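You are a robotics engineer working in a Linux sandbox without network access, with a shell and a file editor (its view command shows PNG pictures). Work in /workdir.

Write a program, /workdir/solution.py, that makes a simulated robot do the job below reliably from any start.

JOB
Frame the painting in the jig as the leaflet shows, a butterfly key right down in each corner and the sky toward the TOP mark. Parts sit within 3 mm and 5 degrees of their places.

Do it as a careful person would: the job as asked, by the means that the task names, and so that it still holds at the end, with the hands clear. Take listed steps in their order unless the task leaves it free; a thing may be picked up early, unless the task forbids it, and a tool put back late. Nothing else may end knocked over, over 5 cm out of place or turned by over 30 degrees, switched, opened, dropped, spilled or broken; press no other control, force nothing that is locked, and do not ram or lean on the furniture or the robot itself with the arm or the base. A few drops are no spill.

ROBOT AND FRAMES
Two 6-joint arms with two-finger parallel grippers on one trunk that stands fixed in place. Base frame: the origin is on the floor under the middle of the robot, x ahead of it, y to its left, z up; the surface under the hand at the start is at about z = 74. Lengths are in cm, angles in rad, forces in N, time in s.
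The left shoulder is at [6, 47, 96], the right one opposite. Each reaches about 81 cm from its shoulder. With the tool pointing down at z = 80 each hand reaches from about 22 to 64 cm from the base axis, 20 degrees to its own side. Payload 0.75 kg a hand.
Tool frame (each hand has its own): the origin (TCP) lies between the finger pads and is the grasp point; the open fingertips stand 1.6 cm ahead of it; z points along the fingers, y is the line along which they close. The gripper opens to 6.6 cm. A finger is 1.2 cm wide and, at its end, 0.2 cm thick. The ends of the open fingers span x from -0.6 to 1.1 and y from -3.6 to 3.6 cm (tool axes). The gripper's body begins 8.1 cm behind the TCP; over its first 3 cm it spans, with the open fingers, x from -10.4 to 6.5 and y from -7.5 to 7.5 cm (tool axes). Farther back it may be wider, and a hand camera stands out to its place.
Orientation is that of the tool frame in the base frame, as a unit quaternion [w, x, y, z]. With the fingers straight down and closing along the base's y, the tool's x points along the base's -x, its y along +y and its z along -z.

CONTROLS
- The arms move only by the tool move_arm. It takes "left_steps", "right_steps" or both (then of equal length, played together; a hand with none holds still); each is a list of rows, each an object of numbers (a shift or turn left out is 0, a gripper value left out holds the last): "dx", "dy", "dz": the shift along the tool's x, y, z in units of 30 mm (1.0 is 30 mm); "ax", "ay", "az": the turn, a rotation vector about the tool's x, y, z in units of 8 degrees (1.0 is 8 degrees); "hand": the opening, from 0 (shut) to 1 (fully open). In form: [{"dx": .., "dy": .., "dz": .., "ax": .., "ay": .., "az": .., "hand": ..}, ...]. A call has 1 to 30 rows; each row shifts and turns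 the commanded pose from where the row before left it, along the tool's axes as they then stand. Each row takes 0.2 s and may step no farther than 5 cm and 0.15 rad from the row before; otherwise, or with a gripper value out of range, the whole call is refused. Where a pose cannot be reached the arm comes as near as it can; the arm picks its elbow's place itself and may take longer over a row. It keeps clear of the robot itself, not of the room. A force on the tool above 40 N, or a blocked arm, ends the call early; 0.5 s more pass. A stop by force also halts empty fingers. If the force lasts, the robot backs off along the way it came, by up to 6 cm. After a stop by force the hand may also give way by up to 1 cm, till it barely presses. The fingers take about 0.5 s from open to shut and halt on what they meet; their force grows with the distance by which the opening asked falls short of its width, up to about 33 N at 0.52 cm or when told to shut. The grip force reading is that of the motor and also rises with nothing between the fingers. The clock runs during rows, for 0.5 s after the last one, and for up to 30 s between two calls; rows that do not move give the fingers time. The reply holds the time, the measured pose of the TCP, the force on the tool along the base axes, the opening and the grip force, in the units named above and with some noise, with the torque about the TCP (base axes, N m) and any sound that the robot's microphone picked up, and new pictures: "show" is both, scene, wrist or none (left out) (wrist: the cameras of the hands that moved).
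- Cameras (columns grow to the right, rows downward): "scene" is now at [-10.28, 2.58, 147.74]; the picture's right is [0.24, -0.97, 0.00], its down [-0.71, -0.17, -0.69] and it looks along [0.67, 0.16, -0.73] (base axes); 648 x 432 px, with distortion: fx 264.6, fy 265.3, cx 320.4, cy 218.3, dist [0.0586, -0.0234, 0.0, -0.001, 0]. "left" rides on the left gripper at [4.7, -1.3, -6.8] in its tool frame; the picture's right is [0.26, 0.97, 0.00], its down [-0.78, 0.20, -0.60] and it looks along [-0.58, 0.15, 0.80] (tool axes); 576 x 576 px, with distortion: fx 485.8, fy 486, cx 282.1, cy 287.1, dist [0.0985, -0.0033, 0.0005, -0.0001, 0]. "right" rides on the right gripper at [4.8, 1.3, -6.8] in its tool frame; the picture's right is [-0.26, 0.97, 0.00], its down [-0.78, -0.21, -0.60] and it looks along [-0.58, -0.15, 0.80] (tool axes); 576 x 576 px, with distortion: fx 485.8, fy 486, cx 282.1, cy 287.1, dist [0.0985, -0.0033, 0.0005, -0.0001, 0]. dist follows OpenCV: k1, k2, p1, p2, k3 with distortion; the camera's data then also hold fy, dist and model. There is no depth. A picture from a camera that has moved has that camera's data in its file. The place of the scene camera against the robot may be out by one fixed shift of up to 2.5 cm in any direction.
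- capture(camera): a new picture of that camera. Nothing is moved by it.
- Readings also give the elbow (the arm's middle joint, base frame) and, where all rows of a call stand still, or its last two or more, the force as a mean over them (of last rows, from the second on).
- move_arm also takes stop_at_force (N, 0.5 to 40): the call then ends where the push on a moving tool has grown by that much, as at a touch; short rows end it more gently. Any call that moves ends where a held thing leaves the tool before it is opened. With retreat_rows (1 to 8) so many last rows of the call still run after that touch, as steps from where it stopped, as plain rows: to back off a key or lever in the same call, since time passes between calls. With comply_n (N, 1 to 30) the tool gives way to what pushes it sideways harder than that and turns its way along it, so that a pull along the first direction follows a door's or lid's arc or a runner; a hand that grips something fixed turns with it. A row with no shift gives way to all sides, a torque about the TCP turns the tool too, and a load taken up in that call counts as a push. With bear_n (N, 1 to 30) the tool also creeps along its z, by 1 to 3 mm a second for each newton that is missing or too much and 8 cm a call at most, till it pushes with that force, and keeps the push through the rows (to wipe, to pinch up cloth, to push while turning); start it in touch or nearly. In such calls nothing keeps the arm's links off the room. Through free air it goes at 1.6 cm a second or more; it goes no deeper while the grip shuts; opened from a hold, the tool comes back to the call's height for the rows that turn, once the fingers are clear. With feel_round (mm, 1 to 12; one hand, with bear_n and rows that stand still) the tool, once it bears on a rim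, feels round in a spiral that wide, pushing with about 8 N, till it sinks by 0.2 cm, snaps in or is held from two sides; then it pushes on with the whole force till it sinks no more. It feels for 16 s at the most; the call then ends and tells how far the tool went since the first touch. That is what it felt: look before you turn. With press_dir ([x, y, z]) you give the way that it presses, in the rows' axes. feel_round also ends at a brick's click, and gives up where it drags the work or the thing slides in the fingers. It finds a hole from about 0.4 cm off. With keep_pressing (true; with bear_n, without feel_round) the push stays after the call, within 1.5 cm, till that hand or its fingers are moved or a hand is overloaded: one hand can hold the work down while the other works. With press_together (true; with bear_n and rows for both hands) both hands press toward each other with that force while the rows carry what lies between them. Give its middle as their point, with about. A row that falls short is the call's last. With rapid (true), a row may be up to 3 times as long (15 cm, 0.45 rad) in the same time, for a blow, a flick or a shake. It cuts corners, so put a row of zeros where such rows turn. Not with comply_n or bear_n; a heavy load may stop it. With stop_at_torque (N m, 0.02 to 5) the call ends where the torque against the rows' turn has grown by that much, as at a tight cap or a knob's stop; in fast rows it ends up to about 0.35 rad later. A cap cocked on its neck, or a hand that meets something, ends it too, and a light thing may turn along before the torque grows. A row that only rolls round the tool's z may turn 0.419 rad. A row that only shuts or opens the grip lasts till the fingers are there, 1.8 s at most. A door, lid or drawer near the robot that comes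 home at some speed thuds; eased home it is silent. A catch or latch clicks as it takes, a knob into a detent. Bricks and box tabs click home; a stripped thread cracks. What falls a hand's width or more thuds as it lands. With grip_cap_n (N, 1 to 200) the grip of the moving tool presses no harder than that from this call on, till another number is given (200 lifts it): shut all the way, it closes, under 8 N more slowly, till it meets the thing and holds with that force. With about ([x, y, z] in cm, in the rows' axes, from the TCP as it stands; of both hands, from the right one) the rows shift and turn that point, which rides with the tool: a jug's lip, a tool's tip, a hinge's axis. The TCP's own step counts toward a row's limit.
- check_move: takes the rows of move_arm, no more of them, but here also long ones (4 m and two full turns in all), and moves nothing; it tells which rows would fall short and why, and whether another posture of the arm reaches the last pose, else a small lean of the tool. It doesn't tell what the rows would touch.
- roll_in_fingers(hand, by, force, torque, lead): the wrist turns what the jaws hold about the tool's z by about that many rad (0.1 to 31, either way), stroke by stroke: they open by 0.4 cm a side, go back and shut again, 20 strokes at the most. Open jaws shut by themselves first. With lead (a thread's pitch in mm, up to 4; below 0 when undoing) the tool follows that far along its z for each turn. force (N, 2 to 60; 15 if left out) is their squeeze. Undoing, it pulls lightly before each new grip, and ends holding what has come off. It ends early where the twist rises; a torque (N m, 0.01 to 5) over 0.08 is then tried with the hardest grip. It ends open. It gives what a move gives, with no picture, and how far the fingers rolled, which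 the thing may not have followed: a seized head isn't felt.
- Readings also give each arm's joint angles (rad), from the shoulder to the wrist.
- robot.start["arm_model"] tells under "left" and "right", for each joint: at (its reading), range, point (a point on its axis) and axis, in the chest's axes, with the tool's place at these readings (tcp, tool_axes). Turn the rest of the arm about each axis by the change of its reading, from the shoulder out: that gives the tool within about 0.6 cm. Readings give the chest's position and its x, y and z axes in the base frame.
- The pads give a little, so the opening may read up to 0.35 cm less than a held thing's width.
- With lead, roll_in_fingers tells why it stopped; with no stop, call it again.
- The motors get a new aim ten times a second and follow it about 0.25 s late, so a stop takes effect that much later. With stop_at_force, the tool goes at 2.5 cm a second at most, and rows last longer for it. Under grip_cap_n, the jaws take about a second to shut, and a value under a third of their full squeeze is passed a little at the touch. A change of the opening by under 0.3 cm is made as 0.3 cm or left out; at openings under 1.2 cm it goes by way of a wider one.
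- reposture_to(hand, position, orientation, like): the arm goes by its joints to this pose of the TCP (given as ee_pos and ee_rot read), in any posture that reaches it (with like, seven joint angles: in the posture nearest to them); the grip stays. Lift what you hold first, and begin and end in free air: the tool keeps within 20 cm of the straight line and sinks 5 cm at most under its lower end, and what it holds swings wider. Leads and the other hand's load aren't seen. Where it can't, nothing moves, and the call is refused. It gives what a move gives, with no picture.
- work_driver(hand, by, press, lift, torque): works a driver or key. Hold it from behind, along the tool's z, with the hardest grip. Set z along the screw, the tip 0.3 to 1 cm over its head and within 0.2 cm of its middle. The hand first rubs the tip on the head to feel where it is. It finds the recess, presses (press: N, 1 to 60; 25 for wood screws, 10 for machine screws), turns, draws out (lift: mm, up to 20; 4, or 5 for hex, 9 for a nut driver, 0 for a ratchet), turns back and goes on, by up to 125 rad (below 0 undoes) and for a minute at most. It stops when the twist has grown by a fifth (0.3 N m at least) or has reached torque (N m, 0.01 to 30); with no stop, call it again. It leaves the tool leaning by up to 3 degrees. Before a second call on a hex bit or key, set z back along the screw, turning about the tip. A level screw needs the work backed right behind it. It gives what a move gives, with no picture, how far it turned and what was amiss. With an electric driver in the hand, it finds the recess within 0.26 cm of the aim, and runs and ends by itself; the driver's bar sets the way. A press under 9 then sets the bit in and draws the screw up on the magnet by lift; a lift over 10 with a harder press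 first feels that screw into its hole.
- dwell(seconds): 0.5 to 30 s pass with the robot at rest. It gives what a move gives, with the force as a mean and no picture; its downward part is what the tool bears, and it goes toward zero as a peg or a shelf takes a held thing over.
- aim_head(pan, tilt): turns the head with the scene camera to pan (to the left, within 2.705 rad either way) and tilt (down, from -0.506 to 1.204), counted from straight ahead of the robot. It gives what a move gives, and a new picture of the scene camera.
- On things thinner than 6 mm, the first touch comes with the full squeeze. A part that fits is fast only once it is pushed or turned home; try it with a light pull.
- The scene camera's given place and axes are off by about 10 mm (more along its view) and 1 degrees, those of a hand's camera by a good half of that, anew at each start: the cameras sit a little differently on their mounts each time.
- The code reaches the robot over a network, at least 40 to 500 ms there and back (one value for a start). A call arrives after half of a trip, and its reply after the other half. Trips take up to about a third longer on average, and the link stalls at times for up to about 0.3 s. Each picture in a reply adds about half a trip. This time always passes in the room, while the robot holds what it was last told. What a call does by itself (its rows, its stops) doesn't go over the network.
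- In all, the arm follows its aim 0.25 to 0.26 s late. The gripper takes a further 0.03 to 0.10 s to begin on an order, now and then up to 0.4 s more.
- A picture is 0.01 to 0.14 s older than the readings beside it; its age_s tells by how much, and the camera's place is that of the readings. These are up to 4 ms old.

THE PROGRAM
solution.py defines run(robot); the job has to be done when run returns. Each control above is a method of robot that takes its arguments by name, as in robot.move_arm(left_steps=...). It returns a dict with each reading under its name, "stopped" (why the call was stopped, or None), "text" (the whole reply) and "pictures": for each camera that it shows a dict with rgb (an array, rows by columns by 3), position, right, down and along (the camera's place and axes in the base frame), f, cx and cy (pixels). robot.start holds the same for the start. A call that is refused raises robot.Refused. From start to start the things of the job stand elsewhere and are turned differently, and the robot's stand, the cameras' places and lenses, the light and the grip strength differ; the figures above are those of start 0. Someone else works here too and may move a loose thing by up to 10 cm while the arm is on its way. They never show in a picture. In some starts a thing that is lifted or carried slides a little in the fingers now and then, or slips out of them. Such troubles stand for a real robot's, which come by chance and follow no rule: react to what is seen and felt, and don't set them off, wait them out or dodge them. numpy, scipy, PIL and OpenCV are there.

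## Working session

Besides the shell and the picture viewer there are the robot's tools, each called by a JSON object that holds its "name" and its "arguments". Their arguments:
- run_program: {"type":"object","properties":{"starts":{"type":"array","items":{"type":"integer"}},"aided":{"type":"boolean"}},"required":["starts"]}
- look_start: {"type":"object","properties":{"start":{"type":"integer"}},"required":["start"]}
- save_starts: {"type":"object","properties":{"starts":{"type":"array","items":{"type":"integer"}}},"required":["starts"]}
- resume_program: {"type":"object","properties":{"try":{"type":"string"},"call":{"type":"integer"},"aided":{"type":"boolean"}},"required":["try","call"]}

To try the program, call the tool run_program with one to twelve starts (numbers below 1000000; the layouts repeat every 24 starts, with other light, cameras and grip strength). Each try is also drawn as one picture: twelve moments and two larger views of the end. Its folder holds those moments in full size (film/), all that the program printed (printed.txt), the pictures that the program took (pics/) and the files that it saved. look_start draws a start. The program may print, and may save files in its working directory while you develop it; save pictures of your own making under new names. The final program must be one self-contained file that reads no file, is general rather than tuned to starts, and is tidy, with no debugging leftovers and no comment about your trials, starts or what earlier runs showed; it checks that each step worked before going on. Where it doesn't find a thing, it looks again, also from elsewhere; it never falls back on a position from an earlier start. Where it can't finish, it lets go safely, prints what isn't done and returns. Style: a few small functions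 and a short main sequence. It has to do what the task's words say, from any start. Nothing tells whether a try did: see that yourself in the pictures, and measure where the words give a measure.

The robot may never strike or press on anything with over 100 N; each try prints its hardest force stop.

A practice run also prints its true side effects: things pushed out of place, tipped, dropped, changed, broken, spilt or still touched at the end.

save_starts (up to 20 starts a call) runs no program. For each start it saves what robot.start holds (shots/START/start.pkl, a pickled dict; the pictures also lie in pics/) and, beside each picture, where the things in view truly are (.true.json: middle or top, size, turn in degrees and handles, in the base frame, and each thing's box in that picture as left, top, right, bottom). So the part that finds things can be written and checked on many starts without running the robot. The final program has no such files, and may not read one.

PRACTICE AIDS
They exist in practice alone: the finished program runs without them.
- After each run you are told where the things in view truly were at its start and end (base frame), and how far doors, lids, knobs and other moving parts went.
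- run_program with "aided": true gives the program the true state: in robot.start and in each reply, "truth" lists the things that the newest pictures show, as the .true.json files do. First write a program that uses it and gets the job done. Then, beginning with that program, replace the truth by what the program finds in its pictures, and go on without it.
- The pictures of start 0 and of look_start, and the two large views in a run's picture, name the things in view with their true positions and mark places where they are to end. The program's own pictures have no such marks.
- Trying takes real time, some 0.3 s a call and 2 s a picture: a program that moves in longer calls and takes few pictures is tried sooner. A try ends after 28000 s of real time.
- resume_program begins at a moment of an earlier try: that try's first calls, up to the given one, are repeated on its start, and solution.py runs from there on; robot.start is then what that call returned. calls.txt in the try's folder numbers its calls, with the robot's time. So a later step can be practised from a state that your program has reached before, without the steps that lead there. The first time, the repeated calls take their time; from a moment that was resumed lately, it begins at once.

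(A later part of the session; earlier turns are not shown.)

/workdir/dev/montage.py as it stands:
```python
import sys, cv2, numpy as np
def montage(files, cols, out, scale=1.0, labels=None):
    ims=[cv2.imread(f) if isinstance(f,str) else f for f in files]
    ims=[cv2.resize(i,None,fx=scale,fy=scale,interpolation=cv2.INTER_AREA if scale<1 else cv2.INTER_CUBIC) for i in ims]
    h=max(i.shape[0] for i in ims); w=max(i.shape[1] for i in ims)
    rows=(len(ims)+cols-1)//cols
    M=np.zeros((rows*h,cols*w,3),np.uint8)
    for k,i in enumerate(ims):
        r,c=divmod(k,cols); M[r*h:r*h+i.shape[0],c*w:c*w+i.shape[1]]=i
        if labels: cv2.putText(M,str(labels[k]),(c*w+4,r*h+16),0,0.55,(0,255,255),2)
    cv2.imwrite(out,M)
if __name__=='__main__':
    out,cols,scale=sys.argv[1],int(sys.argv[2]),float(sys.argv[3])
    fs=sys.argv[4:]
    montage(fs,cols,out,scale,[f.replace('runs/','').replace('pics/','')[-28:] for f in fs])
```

```bash
cd /workdir; ls -la . src dev runs; cat src/a_geometry.py src/b_shapes.py
```

```text
.:
total 36
drwxr-xr-x  8 agent agent 4096 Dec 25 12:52 .
drwxr-xr-x 22 root  root  4096 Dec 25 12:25 ..
drwxr-xr-x  2 agent agent 4096 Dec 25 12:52 dev
drwxr-xr-x  2 agent agent 4096 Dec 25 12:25 pics
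drwxr-xr-x  7 agent agent 4096 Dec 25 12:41 runs
drwxr-xr-x 26 agent agent 4096 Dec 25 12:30 shots
-rw-r--r--  1 agent agent 3364 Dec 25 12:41 solution.py
drwxr-xr-x  2 agent agent 4096 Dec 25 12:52 src
drwxr-xr-x  3 agent agent 4096 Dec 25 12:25 start0

dev:
total 24516
drwxr-xr-x 2 agent agent     4096 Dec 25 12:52 .
drwxr-xr-x 8 agent agent     4096 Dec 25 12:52 ..
-rw-r--r-- 1 agent agent     1720 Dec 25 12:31 base.py
-rw-r--r-- 1 agent agent     1377 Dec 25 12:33 cam.py
-rw-r--r-- 1 agent agent      671 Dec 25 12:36 crop.py
-rw-r--r-- 1 agent agent     1430 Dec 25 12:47 fing.py
-rw-r--r-- 1 agent agent     3368 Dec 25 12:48 fing2.py
-rw-r--r-- 1 agent agent 11539367 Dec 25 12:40 jig.pkl
-rw-r--r-- 1 agent agent     1590 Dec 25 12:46 kin.py
-rw-r--r-- 1 agent agent      926 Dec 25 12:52 lib.py
-rw-r--r-- 1 agent agent  2016073 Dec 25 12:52 m.png
-rw-r--r-- 1 agent agent  3104235 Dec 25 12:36 m2.png
-rw-r--r-- 1 agent agent     7714 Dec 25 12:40 meas.py
-rw-r--r-- 1 agent agent      830 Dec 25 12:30 montage.py
-rw-r--r-- 1 agent agent  8382582 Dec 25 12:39 rail.pkl
-rw-r--r-- 1 agent agent      680 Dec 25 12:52 t_mount.py

runs:
total 28
drwxr-xr-x 7 agent agent 4096 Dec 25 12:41 .
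drwxr-xr-x 8 agent agent 4096 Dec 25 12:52 ..
drwxr-xr-x 3 agent agent 4096 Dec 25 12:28 002_start1
drwxr-xr-x 4 agent agent 4096 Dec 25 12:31 004_start0
drwxr-xr-x 4 agent agent 4096 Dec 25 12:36 005_start12
drwxr-xr-x 4 agent agent 4096 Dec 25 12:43 006_start12
drwxr-xr-x 4 agent agent 4096 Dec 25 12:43 006_start36

src:
total 36
drwxr-xr-x 2 agent agent  4096 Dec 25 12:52 .
drwxr-xr-x 8 agent agent  4096 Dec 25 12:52 ..
-rw-r--r-- 1 agent agent  2288 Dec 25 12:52 a_geometry.py
-rw-r--r-- 1 agent agent  6673 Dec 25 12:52 b_shapes.py
-rw-r--r-- 1 agent agent 10658 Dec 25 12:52 c_vision.py
-rw-r--r-- 1 agent agent  2390 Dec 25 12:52 d_kinematics.py
"""Frame a two-panel painting in a jig: four mitred rails, four butterfly keys, two panels.

Lengths are in cm and angles in rad. A pose is a 4 x 4 matrix in the base frame.
"""
import itertools
from collections import namedtuple

import cv2
import numpy as np
from numpy.linalg import inv, norm
from scipy.spatial import ConvexHull
from scipy.spatial.transform import Rotation

DEG = np.pi / 180
TABLE = 74.0
RANDOM = np.random.default_rng(1)


# ---------------------------------------------------------------- poses

def shift(x=0.0, y=0.0, z=0.0):
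    pose = np.eye(4)
    pose[:3, 3] = x, y, z
    return pose


def turn(axis, angle):
    """Pose (or stack of poses) turned about axis 0, 1 or 2."""
    angle = np.asarray(angle, float)
    pose = np.broadcast_to(np.eye(4), angle.shape + (4, 4)).copy()
    i, j = (axis + 1) % 3, (axis + 2) % 3
    pose[..., i, i] = pose[..., j, j] = np.cos(angle)
    pose[..., j, i], pose[..., i, j] = np.sin(angle), -np.sin(angle)
    return pose


def planar(x, y, z, yaw):
    return shift(x, y, z) @ turn(2, yaw)


def yaw_of(pose):
    return np.arctan2(pose[1, 0], pose[0, 0])


def wrap(angle, period=2 * np.pi):
    return (angle + period / 2) % period - period / 2


def carry(pose, points):
    """Points taken from a pose's frame into its parent's."""
    return np.asarray(points, float) @ pose[:3, :3].T + pose[:3, 3]


def screw(twist, centre=np.zeros(3)):
    """The motion that shifts `centre` by twist[:3] and turns about it by twist[3:]."""
    pose = np.eye(4)
    pose[:3, :3] = Rotation.from_rotvec(twist[3:]).as_matrix()
    pose[:3, 3] = twist[:3] + centre - pose[:3, :3] @ centre
    return pose


def between(start, end):
    """Shift and rotation vector, in the base axes, from one pose to another."""
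    rotation = Rotation.from_matrix(end[:3, :3] @ start[:3, :3].T)
    return np.r_[end[:3, 3] - start[:3, 3], rotation.as_rotvec()]


def wobble(pose, shifts, turns):
    """Twists about the base origin: typical shifts along, and turns about, a pose's axes."""
    axes = pose[:3, :3].T
    moves = np.c_[axes * np.reshape(shifts, (-1, 1)), np.zeros((3, 3))]
    spins = axes * np.reshape(turns, (-1, 1))
    modes = np.r_[moves, np.c_[np.cross(pose[:3, 3], spins), spins]]
    return modes[norm(modes, axis=1) > 0]


# ---------------------------------------------------------------- shapes

class Shape:
    """Visible edges, sampled every millimetre, and the convex solids that hide them."""

    def __init__(self, edges, solids):
        points, tangents = [], []
        for a, b in edges:
            n = max(2, int(norm(b - a) / 0.1))
            points.append(a + np.outer((np.arange(n) + 0.5) / n, b - a))
            tangents.append(np.tile((b - a) / norm(b - a), (n, 1)))
        self.points, self.tangents = np.concatenate(points), np.concatenate(tangents)
        self.solids = solids
        self.planes = [np.unique(ConvexHull(s).equations.round(5), axis=0) for s in solids]
        self.radius = norm(np.concatenate(solids), axis=1).max()

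    def hides(self, eye, points):
        """Which points lie behind the shape as seen from the eye (all in the shape's frame)."""
        hidden = np.zeros(len(points), bool)
        for planes in self.planes:
            a = planes[:, :3] @ eye + planes[:, 3] + 0.02
            b = points @ planes[:, :3].T + planes[:, 3] + 0.02
            t = a / np.where(a == b, 1e-9, a - b)
            enter = np.where(a > 0, np.where(b <= 0, t, 1), 0).max(1)
            leave = np.where((a <= 0) & (b > 0), t, 1).min(1)
            hidden |= enter < leave
        return hidden

    def gap(self, points):
        """Rough signed distance of points from the shape."""
        return np.min([(points @ p[:, :3].T + p[:, 3]).max(-1) for p in self.planes], axis=0)


Body = namedtuple("Body", "shape pose")


def level(outline, z):
    return np.array([(x, y, z) for x, y in outline], float)


def prism(outline, low, high):
    return np.r_[level(outline, low), level(outline, high)]


def ring(corners):
    return list(zip(corners, np.roll(corners, -1, axis=0)))


def oblong(x0, x1, y0, y1):
    return [(x0, y0), (x1, y0), (x1, y1), (x0, y1)]


def box_edges(outline, low, high):
    foot, top = level(outline, low), level(outline, high)
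    return ring(foot) + ring(top) + list(zip(foot, top))


HALF = 9.05
RAIL_TOP, RAIL_FACE, LEDGE_TOP, RAIL_WIDTH = 1.8, 3.0, 0.8, 4.3
SOCKET_FLOOR, SOCKET_FROM_TIP = 0.6, 2.1
KEY_HEIGHT, PANEL_HEIGHT, PLATE, BLOCK_TOP = 1.6, 2.0, 1.2, 0.8


def rail_shape():
    """Origin under the middle of the outer face; x along the rail, y toward its ledge."""
    tip = np.array([HALF, 0.0])
    along, into = np.array([-1, 1]) / np.sqrt(2), np.array([-1, -1]) / np.sqrt(2)
    socket = [tip + along * (SOCKET_FROM_TIP + s) + into * d
              for s, d in ((-0.41, 0), (-0.70, 1.135), (0.70, 1.135), (0.41, 0))]
    end = [tip, *socket, np.array([HALF - RAIL_FACE, RAIL_FACE])]
    knee = np.array([HALF - RAIL_WIDTH, RAIL_WIDTH])
    flip = np.array([-1, 1])
    foot = [tip, knee, knee * flip, tip * flip]
    ledge = level([end[-1], knee, knee * flip, end[-1] * flip], LEDGE_TOP)
    edges = ring(level(end + [p * flip for p in end[::-1]], RAIL_TOP - 0.015))
    edges += ring(level(foot, 0)) + ring(ledge)[:3]
    solids = [prism(foot, 0, SOCKET_FLOOR),
              prism([end[-1], knee, knee * flip, end[-1] * flip], 0, LEDGE_TOP),
              prism([socket[2], socket[3], end[-1], end[-1] * flip, socket[3] * flip,
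                     socket[2] * flip], 0, RAIL_TOP),
              prism([(socket[1][0], 0), socket[1], socket[2], socket[2] * flip,
                     socket[1] * flip, (-socket[1][0], 0)], 0, RAIL_TOP),
              prism(oblong(-6, 6, 0, RAIL_FACE), 0, RAIL_TOP)]
    for side in (1, flip):
        edges += [prism([tip * side], 0, RAIL_TOP), prism([knee * side], 0, LEDGE_TOP)]
        solids.append(prism(np.array([tip, socket[0], socket[1], (socket[1][0], 0)]) * side,
                            0, RAIL_TOP))
        pin = np.array([3.0, 3.65]) * side
        around = np.array([(np.cos(a), np.sin(a)) for a in np.arange(8) * np.pi / 4])
        edges += ring(level(pin + 0.16 * around, 1.38))
        solids.append(np.r_[prism(pin + 0.3 * around, 0.7, 1.2), level(pin + 0.15 * around, 1.38)])
    return Shape(edges, solids)


def key_shape():
    """Origin under the waist; x from end to end. The foot is chamfered."""
    def bow(inset, z):
        half, waist = 1.085 - inset, 0.36 - 1.03 * inset
        wing = waist + 0.266 * half
        return level([(half, wing), (0, waist), (-half, wing),
                      (-half, -wing), (0, -waist), (half, -wing)], z)
    sole, low, top = bow(0.16, 0), bow(0, 0.31), bow(0, KEY_HEIGHT - 0.01)
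    edges = ring(sole) + ring(low) + ring(top)
    edges += [pair for i in (0, 2, 3, 5) for pair in ((sole[i], low[i]), (low[i], top[i]))]
    return Shape(edges, [np.r_[sole[i], low[i], top[i]] for i in ([0, 1, 4, 5], [1, 2, 3, 4])])


def panel_shape():
    """Origin under the middle; x toward the sky."""
    outline = oblong(-5.95, 5.95, -2.925, 2.925)
    return Shape(box_edges(outline, 0, PANEL_HEIGHT), [prism(outline, 0, PANEL_HEIGHT)])


def jig_shape():
    """Origin on the plate in the middle of the frame; x toward the TOP mark."""
    plate = oblong(-11.1, 12.9, -11.1, 11.1)
    edges = ring(level(plate, 0)) + ring(level(plate, -PLATE))
    edges += ring(level(oblong(11.0, 12.4, -2.19, 2.19), 0))
    solids = [prism(plate, -PLATE, 0)]
    section = [(9.12, 0), (9.12, 0.5), (9.34, BLOCK_TOP), (10.54, BLOCK_TOP), (10.54, 0)]
    for quarter, side in itertools.product(range(4), (1, -1)):
        a, b = (carry(turn(2, quarter * np.pi / 2), [(x, side * y, z) for x, z in section])
                for y in (4.58, 8.58))
        edges += ring(a) + ring(b) + list(zip(a, b))
        solids.append(np.r_[a, b])
    return Shape(edges, solids)


TIP = np.array([0.25, 0.0, 1.6])


def finger_shape():
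    """The finger on the tool's +y side when shut, in the tool frame."""
    near, far, back = (0.75, 0, 1.6), (-0.25, 0, 1.6), (0.75, 0.152, 1.6)
    near_root, far_root, back_root = (1.646, 0.527, -3.5), (-2.134, 0.492, -3.5), (1.69, 2.404, -3.5)
    edges = np.array([(near, far), (near, back), (near, near_root), (far, far_root),
                      (back, back_root), ((0.093, 0.178, -0.15), (0.689, 0.527, -3.5))])
    blade = [near, far, back, (-0.25, 0.152, 1.6), near_root, far_root, back_root, (-2.134, 2.4, -3.5)]
    root = [near_root, far_root, back_root, (-2.134, 2.4, -3.5), (3.4, 0.55, -4.9), (3.4, 2.9, -4.9),
            (3.4, 0.55, -5.8), (3.4, 2.9, -5.8), (-2.4, 0.55, -5.8), (-2.4, 2.9, -5.8)]
    return Shape(edges, [np.array(blade), np.array(root)])


RAIL, KEY, PANEL, JIG, FINGER = rail_shape(), key_shape(), panel_shape(), jig_shape(), finger_shape()


def fingers(tool, gap):
    return [Body(FINGER, tool @ np.diag([1, side, 1, 1]) @ shift(y=gap / 2)) for side in (1, -1)]
```

```bash
cd /workdir; cat src/c_vision.py src/d_kinematics.py dev/lib.py dev/t_mount.py
```

```text
# ---------------------------------------------------------------- matching shapes to pictures

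Fit = namedtuple("Fit", "motion score count weight")
BINS = 8


class Picture:
    """A picture with its camera's pose (x right, y down, z ahead) and lens."""

    def __init__(self, data):
        self.rgb = np.asarray(data["rgb"])
        self.pose = shift(*data["position"])
        self.pose[:3, :3] = Rotation.from_matrix(
            np.array([data["right"], data["down"], data["along"]]).T).as_matrix()
        self.focal = np.array([data["f"], data.get("fy", data["f"])])
        self.middle = np.array([data["cx"], data["cy"]])
        self.dist = np.array(data.get("dist", np.zeros(5)), float)
        self.size = np.array(self.rgb.shape[1::-1])
        self.tone = cv2.GaussianBlur(16 * np.sqrt(self.rgb.astype(np.float32)), (0, 0), 0.8)
        self.clear = np.ones(self.rgb.shape[:2], bool)
        self.maps = {}

    def project(self, points):
        local = (np.asarray(points, float) - self.pose[:3, 3]) @ self.pose[:3, :3]
        x, y = np.moveaxis(local[..., :2] / np.maximum(local[..., 2:], 0.2), -1, 0)
        k1, k2, p1, p2, k3 = self.dist
        r = np.minimum(x * x + y * y, 2.5)
        gain = 1 + r * (k1 + r * (k2 + r * k3))
        bent = [x * gain + 2 * p1 * x * y + p2 * (r + 2 * x * x),
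                y * gain + 2 * p2 * x * y + p1 * (r + 2 * y * y)]
        return np.stack(bent, -1) * self.focal + self.middle

    def on_plane(self, pixels, z):
        """Where the rays of these pixels meet the level plane at height z."""
        flat = (np.reshape(pixels, (-1, 1, 2)) - self.middle) / self.focal
        rays = np.c_[cv2.undistortPoints(flat, np.eye(3), self.dist)[:, 0], np.ones(len(flat))]
        rays = rays @ self.pose[:3, :3].T
        return self.pose[:3, 3] + rays * (z - self.pose[2, 3]) / np.minimum(rays[:, 2:], -1e-3)

    def shows(self, pixels, border=4):
        inside = ((pixels >= border) & (pixels < self.size - border)).all(-1)
        u, v = np.moveaxis(np.clip(pixels, 0, self.size - 1).round().astype(int), -1, 0)
        return inside & self.clear[v, u]

    def silhouette(self, bodies, grow=0):
        mask = np.zeros(self.clear.shape, np.uint8)
        for body in bodies:
            for solid in body.shape.solids:
                pixels = np.clip(self.project(carry(body.pose, solid)), -4000, 4000)
                cv2.fillConvexPoly(mask, cv2.convexHull(pixels.round().astype(np.int32)), 1)
        return cv2.dilate(mask, np.ones((2 * grow + 1,) * 2, np.uint8)) > 0

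    def edge_map(self, scale):
        """Edge strength (0 to 1) for each direction of the normal, in cells of `scale` pixels."""
        if scale not in self.maps and scale == 1:
            gx, gy = (cv2.Sobel(self.tone, cv2.CV_32F, *d, scale=0.25) for d in ((1, 0), (0, 1)))
            xx, xy, yy = (cv2.GaussianBlur((a * b).sum(2), (0, 0), 0.8)
                          for a, b in ((gx, gx), (gx, gy), (gy, gy)))
            double = np.arange(BINS, dtype=np.float32)[:, None, None] * (2 * np.pi / BINS)
            ridge = np.hypot(xx - yy, 2 * xy) + 1e-6
            facing = np.maximum((np.cos(double) * (xx - yy) + np.sin(double) * 2 * xy) / ridge, 0)
            self.maps[1] = facing ** 2 * (self.clear * ridge / (ridge + 250)).astype(np.float32)
        elif scale not in self.maps:
            self.maps[scale] = np.array([
                cv2.GaussianBlur(cv2.dilate(layer, np.ones((scale, scale), np.uint8))
                                 [scale // 2::scale, scale // 2::scale], (0, 0), 0.7)
                for layer in self.edge_map(1)])
        return self.maps[scale]


class Outline:
    """The edge points of some bodies that one picture can show, evenly spread over it."""

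    def __init__(self, picture, bodies, screens, motion):
        self.picture = picture
        bodies = [Body(b.shape, motion @ b.pose) for b in bodies]
        points = np.concatenate([carry(b.pose, b.shape.points) for b in bodies])
        tangents = np.concatenate([b.shape.tangents @ b.pose[:3, :3].T for b in bodies])
        pixels = picture.project(points)
        run = picture.project(points + 0.01 * tangents) - pixels
        length = norm(run, axis=1) + 1e-9
        keep = (np.diff(np.cumsum(length * 10) // 4, prepend=0) > 0) & picture.shows(pixels)
        for body in bodies + list(screens):
            back = inv(body.pose)
            keep[keep] = ~body.shape.hides(carry(back, picture.pose[:3, 3]), carry(back, points[keep]))
        self.points = carry(inv(motion), points[keep])
        self.normals = (run / length[:, None])[keep] @ np.array([[0, -1], [1, 0]])

    def linearise(self, motion, modes):
        """Pixels after the motion, and how each mode (a twist) moves them."""
        points = carry(motion, self.points)
        pixels = self.picture.project(points)
        moved = points[:, None] + 1e-3 * (modes[:, :3] + np.cross(modes[:, 3:], points[:, None]))
        return pixels, (self.picture.project(moved) - pixels[:, None]) * 1e3

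    def edges(self, pixels, window):
        """Offset along each normal to the best edge within the window, and its strength."""
        steps = np.arange(-window - 1, window + 1.01, 0.5)
        side = self.normals @ np.array([[0, 1], [-1, 0]])
        grid = pixels[:, None] + steps[:, None] * self.normals[:, None]
        profile = sum(cv2.remap(self.picture.tone, (grid + k * side[:, None]).astype(np.float32), None,
                                cv2.INTER_LINEAR) for k in (-2, -1, 0, 1, 2)) / 5
        slope = norm(profile[:, 2:] - profile[:, :-2], axis=2)
        before, here, after = slope[:, :-2], slope[:, 1:-1], slope[:, 2:]
        steps = steps[2:-2]
        peak = (here >= before) & (here >= after) & self.picture.shows(grid[:, 2:-2], 1)
        strength = peak * here ** 2 / (here ** 2 + 25)
        best = np.arange(len(pixels)), (strength * here ** 0.3 * np.exp(-(steps / window) ** 2)).argmax(1)
        bend = np.minimum(before[best] - 2 * here[best] + after[best], -1e-6)
        return steps[best[1]] + np.clip(0.25 * (before[best] - after[best]) / bend, -0.3, 0.3), strength[best]


def coarse_guesses(outlines, modes):
    """The few most promising mixes of the modes, by a random search from coarse to fine."""
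    parts = []
    for outline in outlines:
        few = slice(None, None, 1 + len(outline.points) * len(outlines) // 260)
        pixels, moves = outline.linearise(np.eye(4), modes)
        normals = outline.normals[few]
        bins = np.round(np.arctan2(normals[:, 1], normals[:, 0]) * BINS / np.pi).astype(int) % BINS
        parts.append((outline.picture, pixels[few], moves[few], normals, bins))
    across = np.concatenate([np.einsum("nkd,nd->nk", p[2], p[3]) for p in parts])
    reach = np.sqrt((across ** 2).sum(1).mean())
    if reach < 1.2:
        return [np.zeros(len(modes))]

    def merit(mixes, scale):
        total = 0
        for picture, pixels, moves, _, bins in parts:
            layers = picture.edge_map(scale)
            cells = ((pixels + np.tensordot(mixes, moves, (1, 1)) + 0.5) / scale).astype(int)
            u, v = np.moveaxis(np.clip(cells, 0, np.array(layers.shape[:0:-1]) - 1), -1, 0)
            total = total + (layers[bins, v, u] * ((u == cells[..., 0]) & (v == cells[..., 1]))).sum(1)
        return total / len(across) - 0.004 * (mixes ** 2).sum(1)

    scales = [s for s in (8, 4, 2) if s < reach / 1.5] + [1]
    mixes = RANDOM.normal(size=(int(np.clip(250 * reach, 500, 5000)), len(modes))) * 1.2
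    mixes[0] = 0
    mixes = mixes[np.argsort(-merit(mixes, scales[0]))[:32]]
    for scale in np.repeat(scales, 3):
        stride = np.linalg.cholesky(inv(4 * np.eye(len(modes)) + across.T @ across / len(across)
                                        / (0.6 * scale) ** 2))
        tries = mixes[:, None] + RANDOM.normal(size=(len(mixes), 24, len(modes))) @ stride.T
        tries[:, 0] = mixes
        merits = merit(tries.reshape(-1, len(modes)), scale).reshape(len(mixes), -1)
        mixes = tries[np.arange(len(mixes)), merits.argmax(1)]
        mixes = mixes[np.argsort(-merits.max(1))[:max(8, int(len(mixes) * 0.88))]]
    distinct = [mixes[0]]
    for mix in mixes:
        if min(np.std(across @ (mix - other)) for other in distinct) > 1.5:
            distinct.append(mix)
    return distinct[:3]


def polish(outlines, modes, mix, windows):
    """Robust least squares on the distances to the nearest edges."""
    for window in windows:
        motion = screw_of(mix, modes, outlines)
        slopes, offsets, strengths = [], [], []
        for outline in outlines:
            pixels, moves = outline.linearise(motion, np.eye(6))
            offset, strength = outline.edges(pixels, window)
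            slopes.append(np.einsum("nkd,nd->nk", moves, outline.normals))
            offsets.append(offset)
            strengths.append(strength)
        slopes, offsets, strengths = map(np.concatenate, (slopes, offsets, strengths))
        across, step = slopes @ modes.T, np.zeros(len(mix))
        for _ in range(4):
            miss = offsets - across @ step
            weights = strengths / (1 + (miss / (0.3 * window)) ** 2) ** 2
            step = np.linalg.solve(across.T @ (across * weights[:, None]) + np.eye(len(mix)),
                                   across.T @ (weights * offsets) - mix)
        mix = mix + step
    score = np.mean(strengths * np.exp(-(miss / 1.0) ** 2))
    return mix, score, slopes.T @ (slopes * weights[:, None])


def screw_of(mix, modes, outlines):
    twist = mix @ modes
    centre = np.concatenate([o.points for o in outlines]).mean(0)
    return screw(np.r_[twist[:3] + np.cross(twist[3:], centre), twist[3:]], centre)


def align(jobs, modes):
    """The rigid motion that lays bodies onto their edges in pictures.

    jobs: (picture, bodies to match, bodies that may hide them) for each picture.
    modes: twists of one standard deviation each, along which the motion is sought.
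    """
    def outlines_after(motion):
        found = [Outline(*job, motion) for job in jobs]
        return [o for o in found if len(o.points) >= 8]

    outlines = outlines_after(np.eye(4))
    best, best_merit = Fit(np.eye(4), 0.0, 0, np.zeros((6, 6))), -np.inf
    for mix in coarse_guesses(outlines, modes) if outlines else ():
        seen = outlines_after(screw_of(mix, modes, outlines))
        if seen:
            mix, score, weight = polish(seen, modes, mix, (3, 3, 2, 2, 1.5))
            if score - 0.003 * mix @ mix > best_merit:
                best_merit = score - 0.003 * mix @ mix
                best = Fit(screw_of(mix, modes, seen), score, sum(len(o.points) for o in seen), weight)
    return best


# ---------------------------------------------------------------- kinematics

UPPER_ARM, UPPER_ARM_OFFSET, FOREARM, HAND = 30.0, 5.955, 30.0, 19.98
LOWEST = np.array([-3.03, -1.8, 0.22, -3.03, 0.12, -3.03])
HIGHEST = np.array([3.03, 1.215, 3.08, 3.03, 2.18, 3.03])


def links(sign, q):
    """Poses of the six joints and of the tool; sign is 1 for the left arm, -1 for the right."""
    steps = [shift(6, 47 * sign, 96) @ turn(2, -sign * q[0]), turn(1, q[1]),
             shift(UPPER_ARM_OFFSET, 0, UPPER_ARM) @ turn(1, q[2]),
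             shift(z=FOREARM) @ turn(2, -sign * q[3]), turn(1, q[4]),
             turn(2, -sign * q[5]), shift(z=HAND)]
    return list(itertools.accumulate(steps, np.matmul))


def forward(sign, q):
    return links(sign, q)[-1]


def jacobian(sign, q):
    """Shift and turn of the tool, in the base axes, for each joint's turn."""
    *joints, tool = links(sign, q)
    axes = np.array([j[:3, 1] if i in (1, 2, 4) else -sign * j[:3, 2] for i, j in enumerate(joints)])
    levers = tool[:3, 3] - np.array([j[:3, 3] for j in joints])
    return np.c_[np.cross(axes, levers), axes].T


def inverse(sign, tool):
    """Joint angles for a tool pose or a stack of them; not finite where it is out of reach."""
    wrist = tool[..., :3, 3] - HAND * tool[..., :3, 2] - [6, 47 * sign, 96]
    x, y, z = np.moveaxis(wrist, -1, 0)
    upper, offset = np.hypot(UPPER_ARM, UPPER_ARM_OFFSET), np.arctan2(UPPER_ARM_OFFSET, UPPER_ARM)
    cosine = ((wrist ** 2).sum(-1) - upper ** 2 - FOREARM ** 2) / (2 * upper * FOREARM)
    bend = np.arccos(np.where(np.abs(cosine) <= 1, cosine, np.nan))
    lean = np.arctan2(np.hypot(x, y), z) - np.arctan2(FOREARM * np.sin(bend), upper + FOREARM * cosine)
    heading = np.arctan2(y, x)
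    rest = turn(1, -lean - bend) @ turn(2, -heading) @ tool
    return np.stack([-sign * heading, lean - offset, bend + offset,
                     -sign * np.arctan2(rest[..., 1, 2], rest[..., 0, 2]),
                     np.arccos(np.clip(rest[..., 2, 2], -1, 1)),
                     -sign * np.arctan2(rest[..., 2, 1], -rest[..., 2, 0])], -1)


def within_limits(q, margin=0.0):
    return ((q >= LOWEST + margin) & (q <= HIGHEST - margin)).all(-1)


def pointing(heading, tilt):
    """Tool turned so that its camera looks toward `heading`, the fingers tilted that way."""
    return turn(2, heading) @ turn(1, np.pi - np.asarray(tilt))


import glob,os,sys
_src=os.path.join(os.path.dirname(os.path.abspath(__file__)),'..','src')
for _f in sorted(glob.glob(_src+'/[a-y]_*.py')): exec(compile(open(_f).read(),_f,'exec'))
import pickle,time,json
from montage import montage
np.set_printoptions(precision=2,suppress=True,linewidth=190)
def read_pose(r,side):
    q=r[side+'_ee_rot']; M=shift(*r[side+'_ee_pos']); M[:3,:3]=Rotation.from_quat([*q[1:],q[0]]).as_matrix(); return M
def overlay(pic,bodies,motion=np.eye(4),screens=(),g=.7,s=1,im=None,col=(0,255,0)):
    if im is None:
        im=(255*(pic.rgb[...,::-1]/255.)**g).astype(np.uint8); im[~pic.clear]//=2
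        if s!=1: im=cv2.resize(im,None,fx=s,fy=s,interpolation=cv2.INTER_CUBIC)
    o=Outline(pic,bodies,screens,motion)
    for u in pic.project(carry(motion,o.points)): cv2.circle(im,tuple(int(t) for t in ((u+.5)*s-.5)*16),9,col,-1,cv2.LINE_AA,4)
    return im
def tw(t): return np.r_[t[:3],t[3:]/DEG]
from lib import *
ims=[];X={'left':[],'right':[]}
for s in range(24):
    r=pickle.load(open(f'../shots/{s}/start.pkl','rb'))
    for side in X:
        p=Picture(r['pictures'][side]); p.pose=inv(read_pose(r,side))@p.pose
        t=time.time(); F=fingers(np.eye(4),r[side+'_finger_gap'])
        f=align([(p,F,[])],wobble(p.pose,.45,.5*DEG)); d=between(p.pose,inv(f.motion)@p.pose); X[side].append(tw(d))
        print(s,side,round(f.score,2),f.count,tw(d),round(time.time()-t,2))
        ims.append((f.score,overlay(p,F,f.motion,g=.5)))
for side in X: print(side,np.median(X[side],0),np.std(X[side],0))
ims.sort(key=lambda a:a[0]); montage([i[1] for i in ims[:8]],4,'m.png',.75)
```

```bash
cd /workdir; cat solution.py; cat dev/kin.py; cat dev/base.py
```

```text
import numpy as np, cv2, pickle
from scipy.spatial.transform import Rotation as Rot

def quat2R(q): return Rot.from_quat([q[1],q[2],q[3],q[0]]).as_matrix()
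DOWN=np.diag([-1.,1.,-1.])
def Rz(d): return Rot.from_euler('z',d,degrees=True).as_matrix()
def Ry(d): return Rot.from_euler('y',d,degrees=True).as_matrix()
def Rx(d): return Rot.from_euler('x',d,degrees=True).as_matrix()
class Arm:
    def __init__(s,robot,side):
        s.robot=robot; s.side=side; s.take(robot.start); s.cp,s.cR=s.p.copy(),s.R.copy()
    def take(s,r):
        s.r=r; s.p=np.array(r[s.side+'_ee_pos']); s.R=quat2R(r[s.side+'_ee_rot'])
    def rows(s,p,R,step=3.5,turn=0.13,hand=None,n=1):
        p=np.array(p,float)
        rv=Rot.from_matrix(s.cR.T@R).as_rotvec()
        n=max(n,int(np.ceil(max(np.linalg.norm(p-s.cp)/step,np.linalg.norm(rv)/turn))))
        d=(p-s.cp)/n; out=[]; Rc=s.cR
        for i in range(n):
            t=Rc.T@d/3; a=np.degrees(rv/n)/8
            row=dict(dx=t[0],dy=t[1],dz=t[2],ax=a[0],ay=a[1],az=a[2])
            row={k:float(v) for k,v in row.items()}
            if hand is not None: row['hand']=hand
            out.append(row); Rc=Rc@Rot.from_rotvec(rv/n).as_matrix()
        s.cp,s.cR=p,R
        return out
    def go(s,p,R,show='none',step=3.5,hand=None,n=1,**kw):
        rows=s.rows(p,R,step=step,hand=hand,n=n)
        while rows:
            part,rows=rows[:30],rows[30:]
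            r=s.robot.move_arm(**{s.side+'_steps':part},show=show if not rows else 'none',**kw)
        s.take(r)
        print(s.side,'cmd',np.round(s.cp,2),'err',np.round(s.p-s.cp,2),'rot',np.round(np.degrees(Rot.from_matrix(s.R@s.cR.T).as_rotvec()),2),'F',r[s.side+'_contact_force'],r['stopped'],r['clock'])
        return r
LOG=[]
def tool(head,tilt):
    return Rz(head)@Ry(-tilt)@DOWN
def log(tag,A,r):
    r=dict(r); r['tag']=tag; r['side']=A.side; r['cmd']=(A.cp.copy(),A.cR.copy()); LOG.append(r)
def view(A,target,dist,head,tilt,tag='jig'):
    R=tool(head,tilt); s=1 if A.side=='left' else -1
    cam=np.array([4.75,-1.3*s,-6.8]); along=np.array([-.58,.15*s,.8])
    p=np.array(target)-R@(cam+along*dist)
    r=A.go(p,R,show='wrist',n=2); log(tag,A,r); return r
def run(robot):
    L,R=Arm(robot,'left'),Arm(robot,'right')
    J=np.array([41.5,8,75.2])
    L.go([30,45,100],DOWN)
    R.go([58,-20,88],tool(0,0))
    for h in (1,.75,.5,.25,0.1,0):
        log('finger',R,R.go(R.cp,R.cR,hand=h,n=6,show='wrist'))
    L.go([52,38,88],tool(-20,-20))
    for h in (1,.75,.5,.25,0.1,0):
        log('finger',L,L.go(L.cp,L.cR,hand=h,n=6,show='wrist'))
    L.go(L.cp,L.cR,hand=1,n=3); R.go(R.cp,R.cR,hand=1,n=3)
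    L.go([35,15,92],tool(-90,50))
    for h in (0,45,90):
        R.go([38,-14,88],tool(h,0)); log('grip',L,robot.capture(camera='left'))
    R.go([38,-14,88],tool(0,0),hand=0); log('grip',L,robot.capture(camera='left'))
    R.go([35,-45,100],DOWN,hand=1)
    for A,s in ((L,1),(R,-1)):
        for d,h,tl in [(30,-45,-20),(28,-90,-10),(28,0,-10),(26,-45,15),(26,-135,-20),(26,45,-20),(22,-45,-35),(22,-45,0),(22,-80,20),(22,-10,20)]:
            view(A,J+[0,-2*(s<0),0],d,h*s,tl)
        view(A,J+[0,-2*(s<0),0],24,-45*s,-5)
        for ax in range(3):
            for d in (.2,.2,.2,-.2,-.2,-.2,-.2,-.2):
                log('step',A,A.go(A.cp+np.eye(3)[ax]*d,A.cR,show='wrist'))
        A.go([35,45*s,100],DOWN)
    pickle.dump(LOG,open('log.pkl','wb'))
import numpy as np
from scipy.spatial.transform import Rotation as Rot
def rot(ax,a): return Rot.from_rotvec(np.array(ax,float)*a).as_matrix()
def fk(side,q):
    """q: six joints (without the dummy one)"""
    s=1 if side=='left' else -1
    R=rot([0,0,-s],q[0]); p=np.array([6,47*s,96.])
    R=R@rot([0,1,0],q[1]); p=p+R@[5.955,0,30]
    R=R@rot([0,1,0],q[2]); p=p+R@[0,0,30]
    R=R@rot([0,0,-s],q[3])@rot([0,1,0],q[4])@rot([0,0,-s],q[5])
    return p+R@[0,0,19.98],R
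def ik(side,p,R):
    s=1 if side=='left' else -1
    w=np.asarray(p)-19.98*R[:,2]-[6,47*s,96.]
    az=np.arctan2(w[1],w[0]); r=np.hypot(w[0],w[1]); d=np.linalg.norm(w); U=np.hypot(5.955,30); o=np.arctan2(5.955,30)
    c=(d*d-U*U-900)/(2*U*30)
    if abs(c)>1: return None
    e=np.arccos(c); up=np.arctan2(r,w[2])-np.arctan2(30*np.sin(e),U+30*np.cos(e))
    q1,q2=up-o,e+o
    M=(rot([0,0,1],az)@rot([0,1,0],q1+q2)).T@R
    a,b,c=Rot.from_matrix(M).as_euler('ZYZ')
    return np.array([-s*az,q1,q2,-s*a,b,-s*c])
if __name__=='__main__':
    import pickle
    from base import quat2R
    for st in (0,12,20):
        d=pickle.load(open(f'../shots/{st}/start.pkl','rb'))
        for side in ('left','right'):
            q=np.delete(d['arm_model'][side]['at'],2)
            p,R=fk(side,q); print(p-d[side+'_ee_pos'],np.degrees(Rot.from_matrix(R.T@quat2R(d[side+'_ee_rot'])).as_rotvec()), ik(side,p,R)-q)
def jac(side,q):
    p,R=fk(side,q); J=np.zeros((6,6))
    for i in range(6):
        d=np.zeros(6); d[i]=1e-5; p2,R2=fk(side,q+d); J[:3,i]=(p2-p)/1e-5; J[3:,i]=Rot.from_matrix(R2@R.T).as_rotvec()/1e-5
    return J
import numpy as np, cv2, pickle
from scipy.spatial.transform import Rotation as Rot

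def quat2R(q): return Rot.from_quat([q[1],q[2],q[3],q[0]]).as_matrix()
DOWN=np.diag([-1.,1.,-1.])
def Rz(d): return Rot.from_euler('z',d,degrees=True).as_matrix()
def Ry(d): return Rot.from_euler('y',d,degrees=True).as_matrix()
def Rx(d): return Rot.from_euler('x',d,degrees=True).as_matrix()
class Arm:
    def __init__(s,robot,side):
        s.robot=robot; s.side=side; s.take(robot.start); s.cp,s.cR=s.p.copy(),s.R.copy()
    def take(s,r):
        s.r=r; s.p=np.array(r[s.side+'_ee_pos']); s.R=quat2R(r[s.side+'_ee_rot'])
    def rows(s,p,R,step=3.5,turn=0.13,hand=None,n=1):
        p=np.array(p,float)
        rv=Rot.from_matrix(s.cR.T@R).as_rotvec()
        n=max(n,int(np.ceil(max(np.linalg.norm(p-s.cp)/step,np.linalg.norm(rv)/turn))))
        d=(p-s.cp)/n; out=[]; Rc=s.cR
        for i in range(n):
            t=Rc.T@d/3; a=np.degrees(rv/n)/8
            row=dict(dx=t[0],dy=t[1],dz=t[2],ax=a[0],ay=a[1],az=a[2])
            row={k:float(v) for k,v in row.items()}
            if hand is not None: row['hand']=hand
            out.append(row); Rc=Rc@Rot.from_rotvec(rv/n).as_matrix()
        s.cp,s.cR=p,R
        return out
    def go(s,p,R,show='none',step=3.5,hand=None,n=1,**kw):
        rows=s.rows(p,R,step=step,hand=hand,n=n)
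        while rows:
            part,rows=rows[:30],rows[30:]
            r=s.robot.move_arm(**{s.side+'_steps':part},show=show if not rows else 'none',**kw)
        s.take(r)
        print(s.side,'cmd',np.round(s.cp,2),'err',np.round(s.p-s.cp,2),'rot',np.round(np.degrees(Rot.from_matrix(s.R@s.cR.T).as_rotvec()),2),'F',r[s.side+'_contact_force'],r['stopped'],r['clock'])
        return r
```

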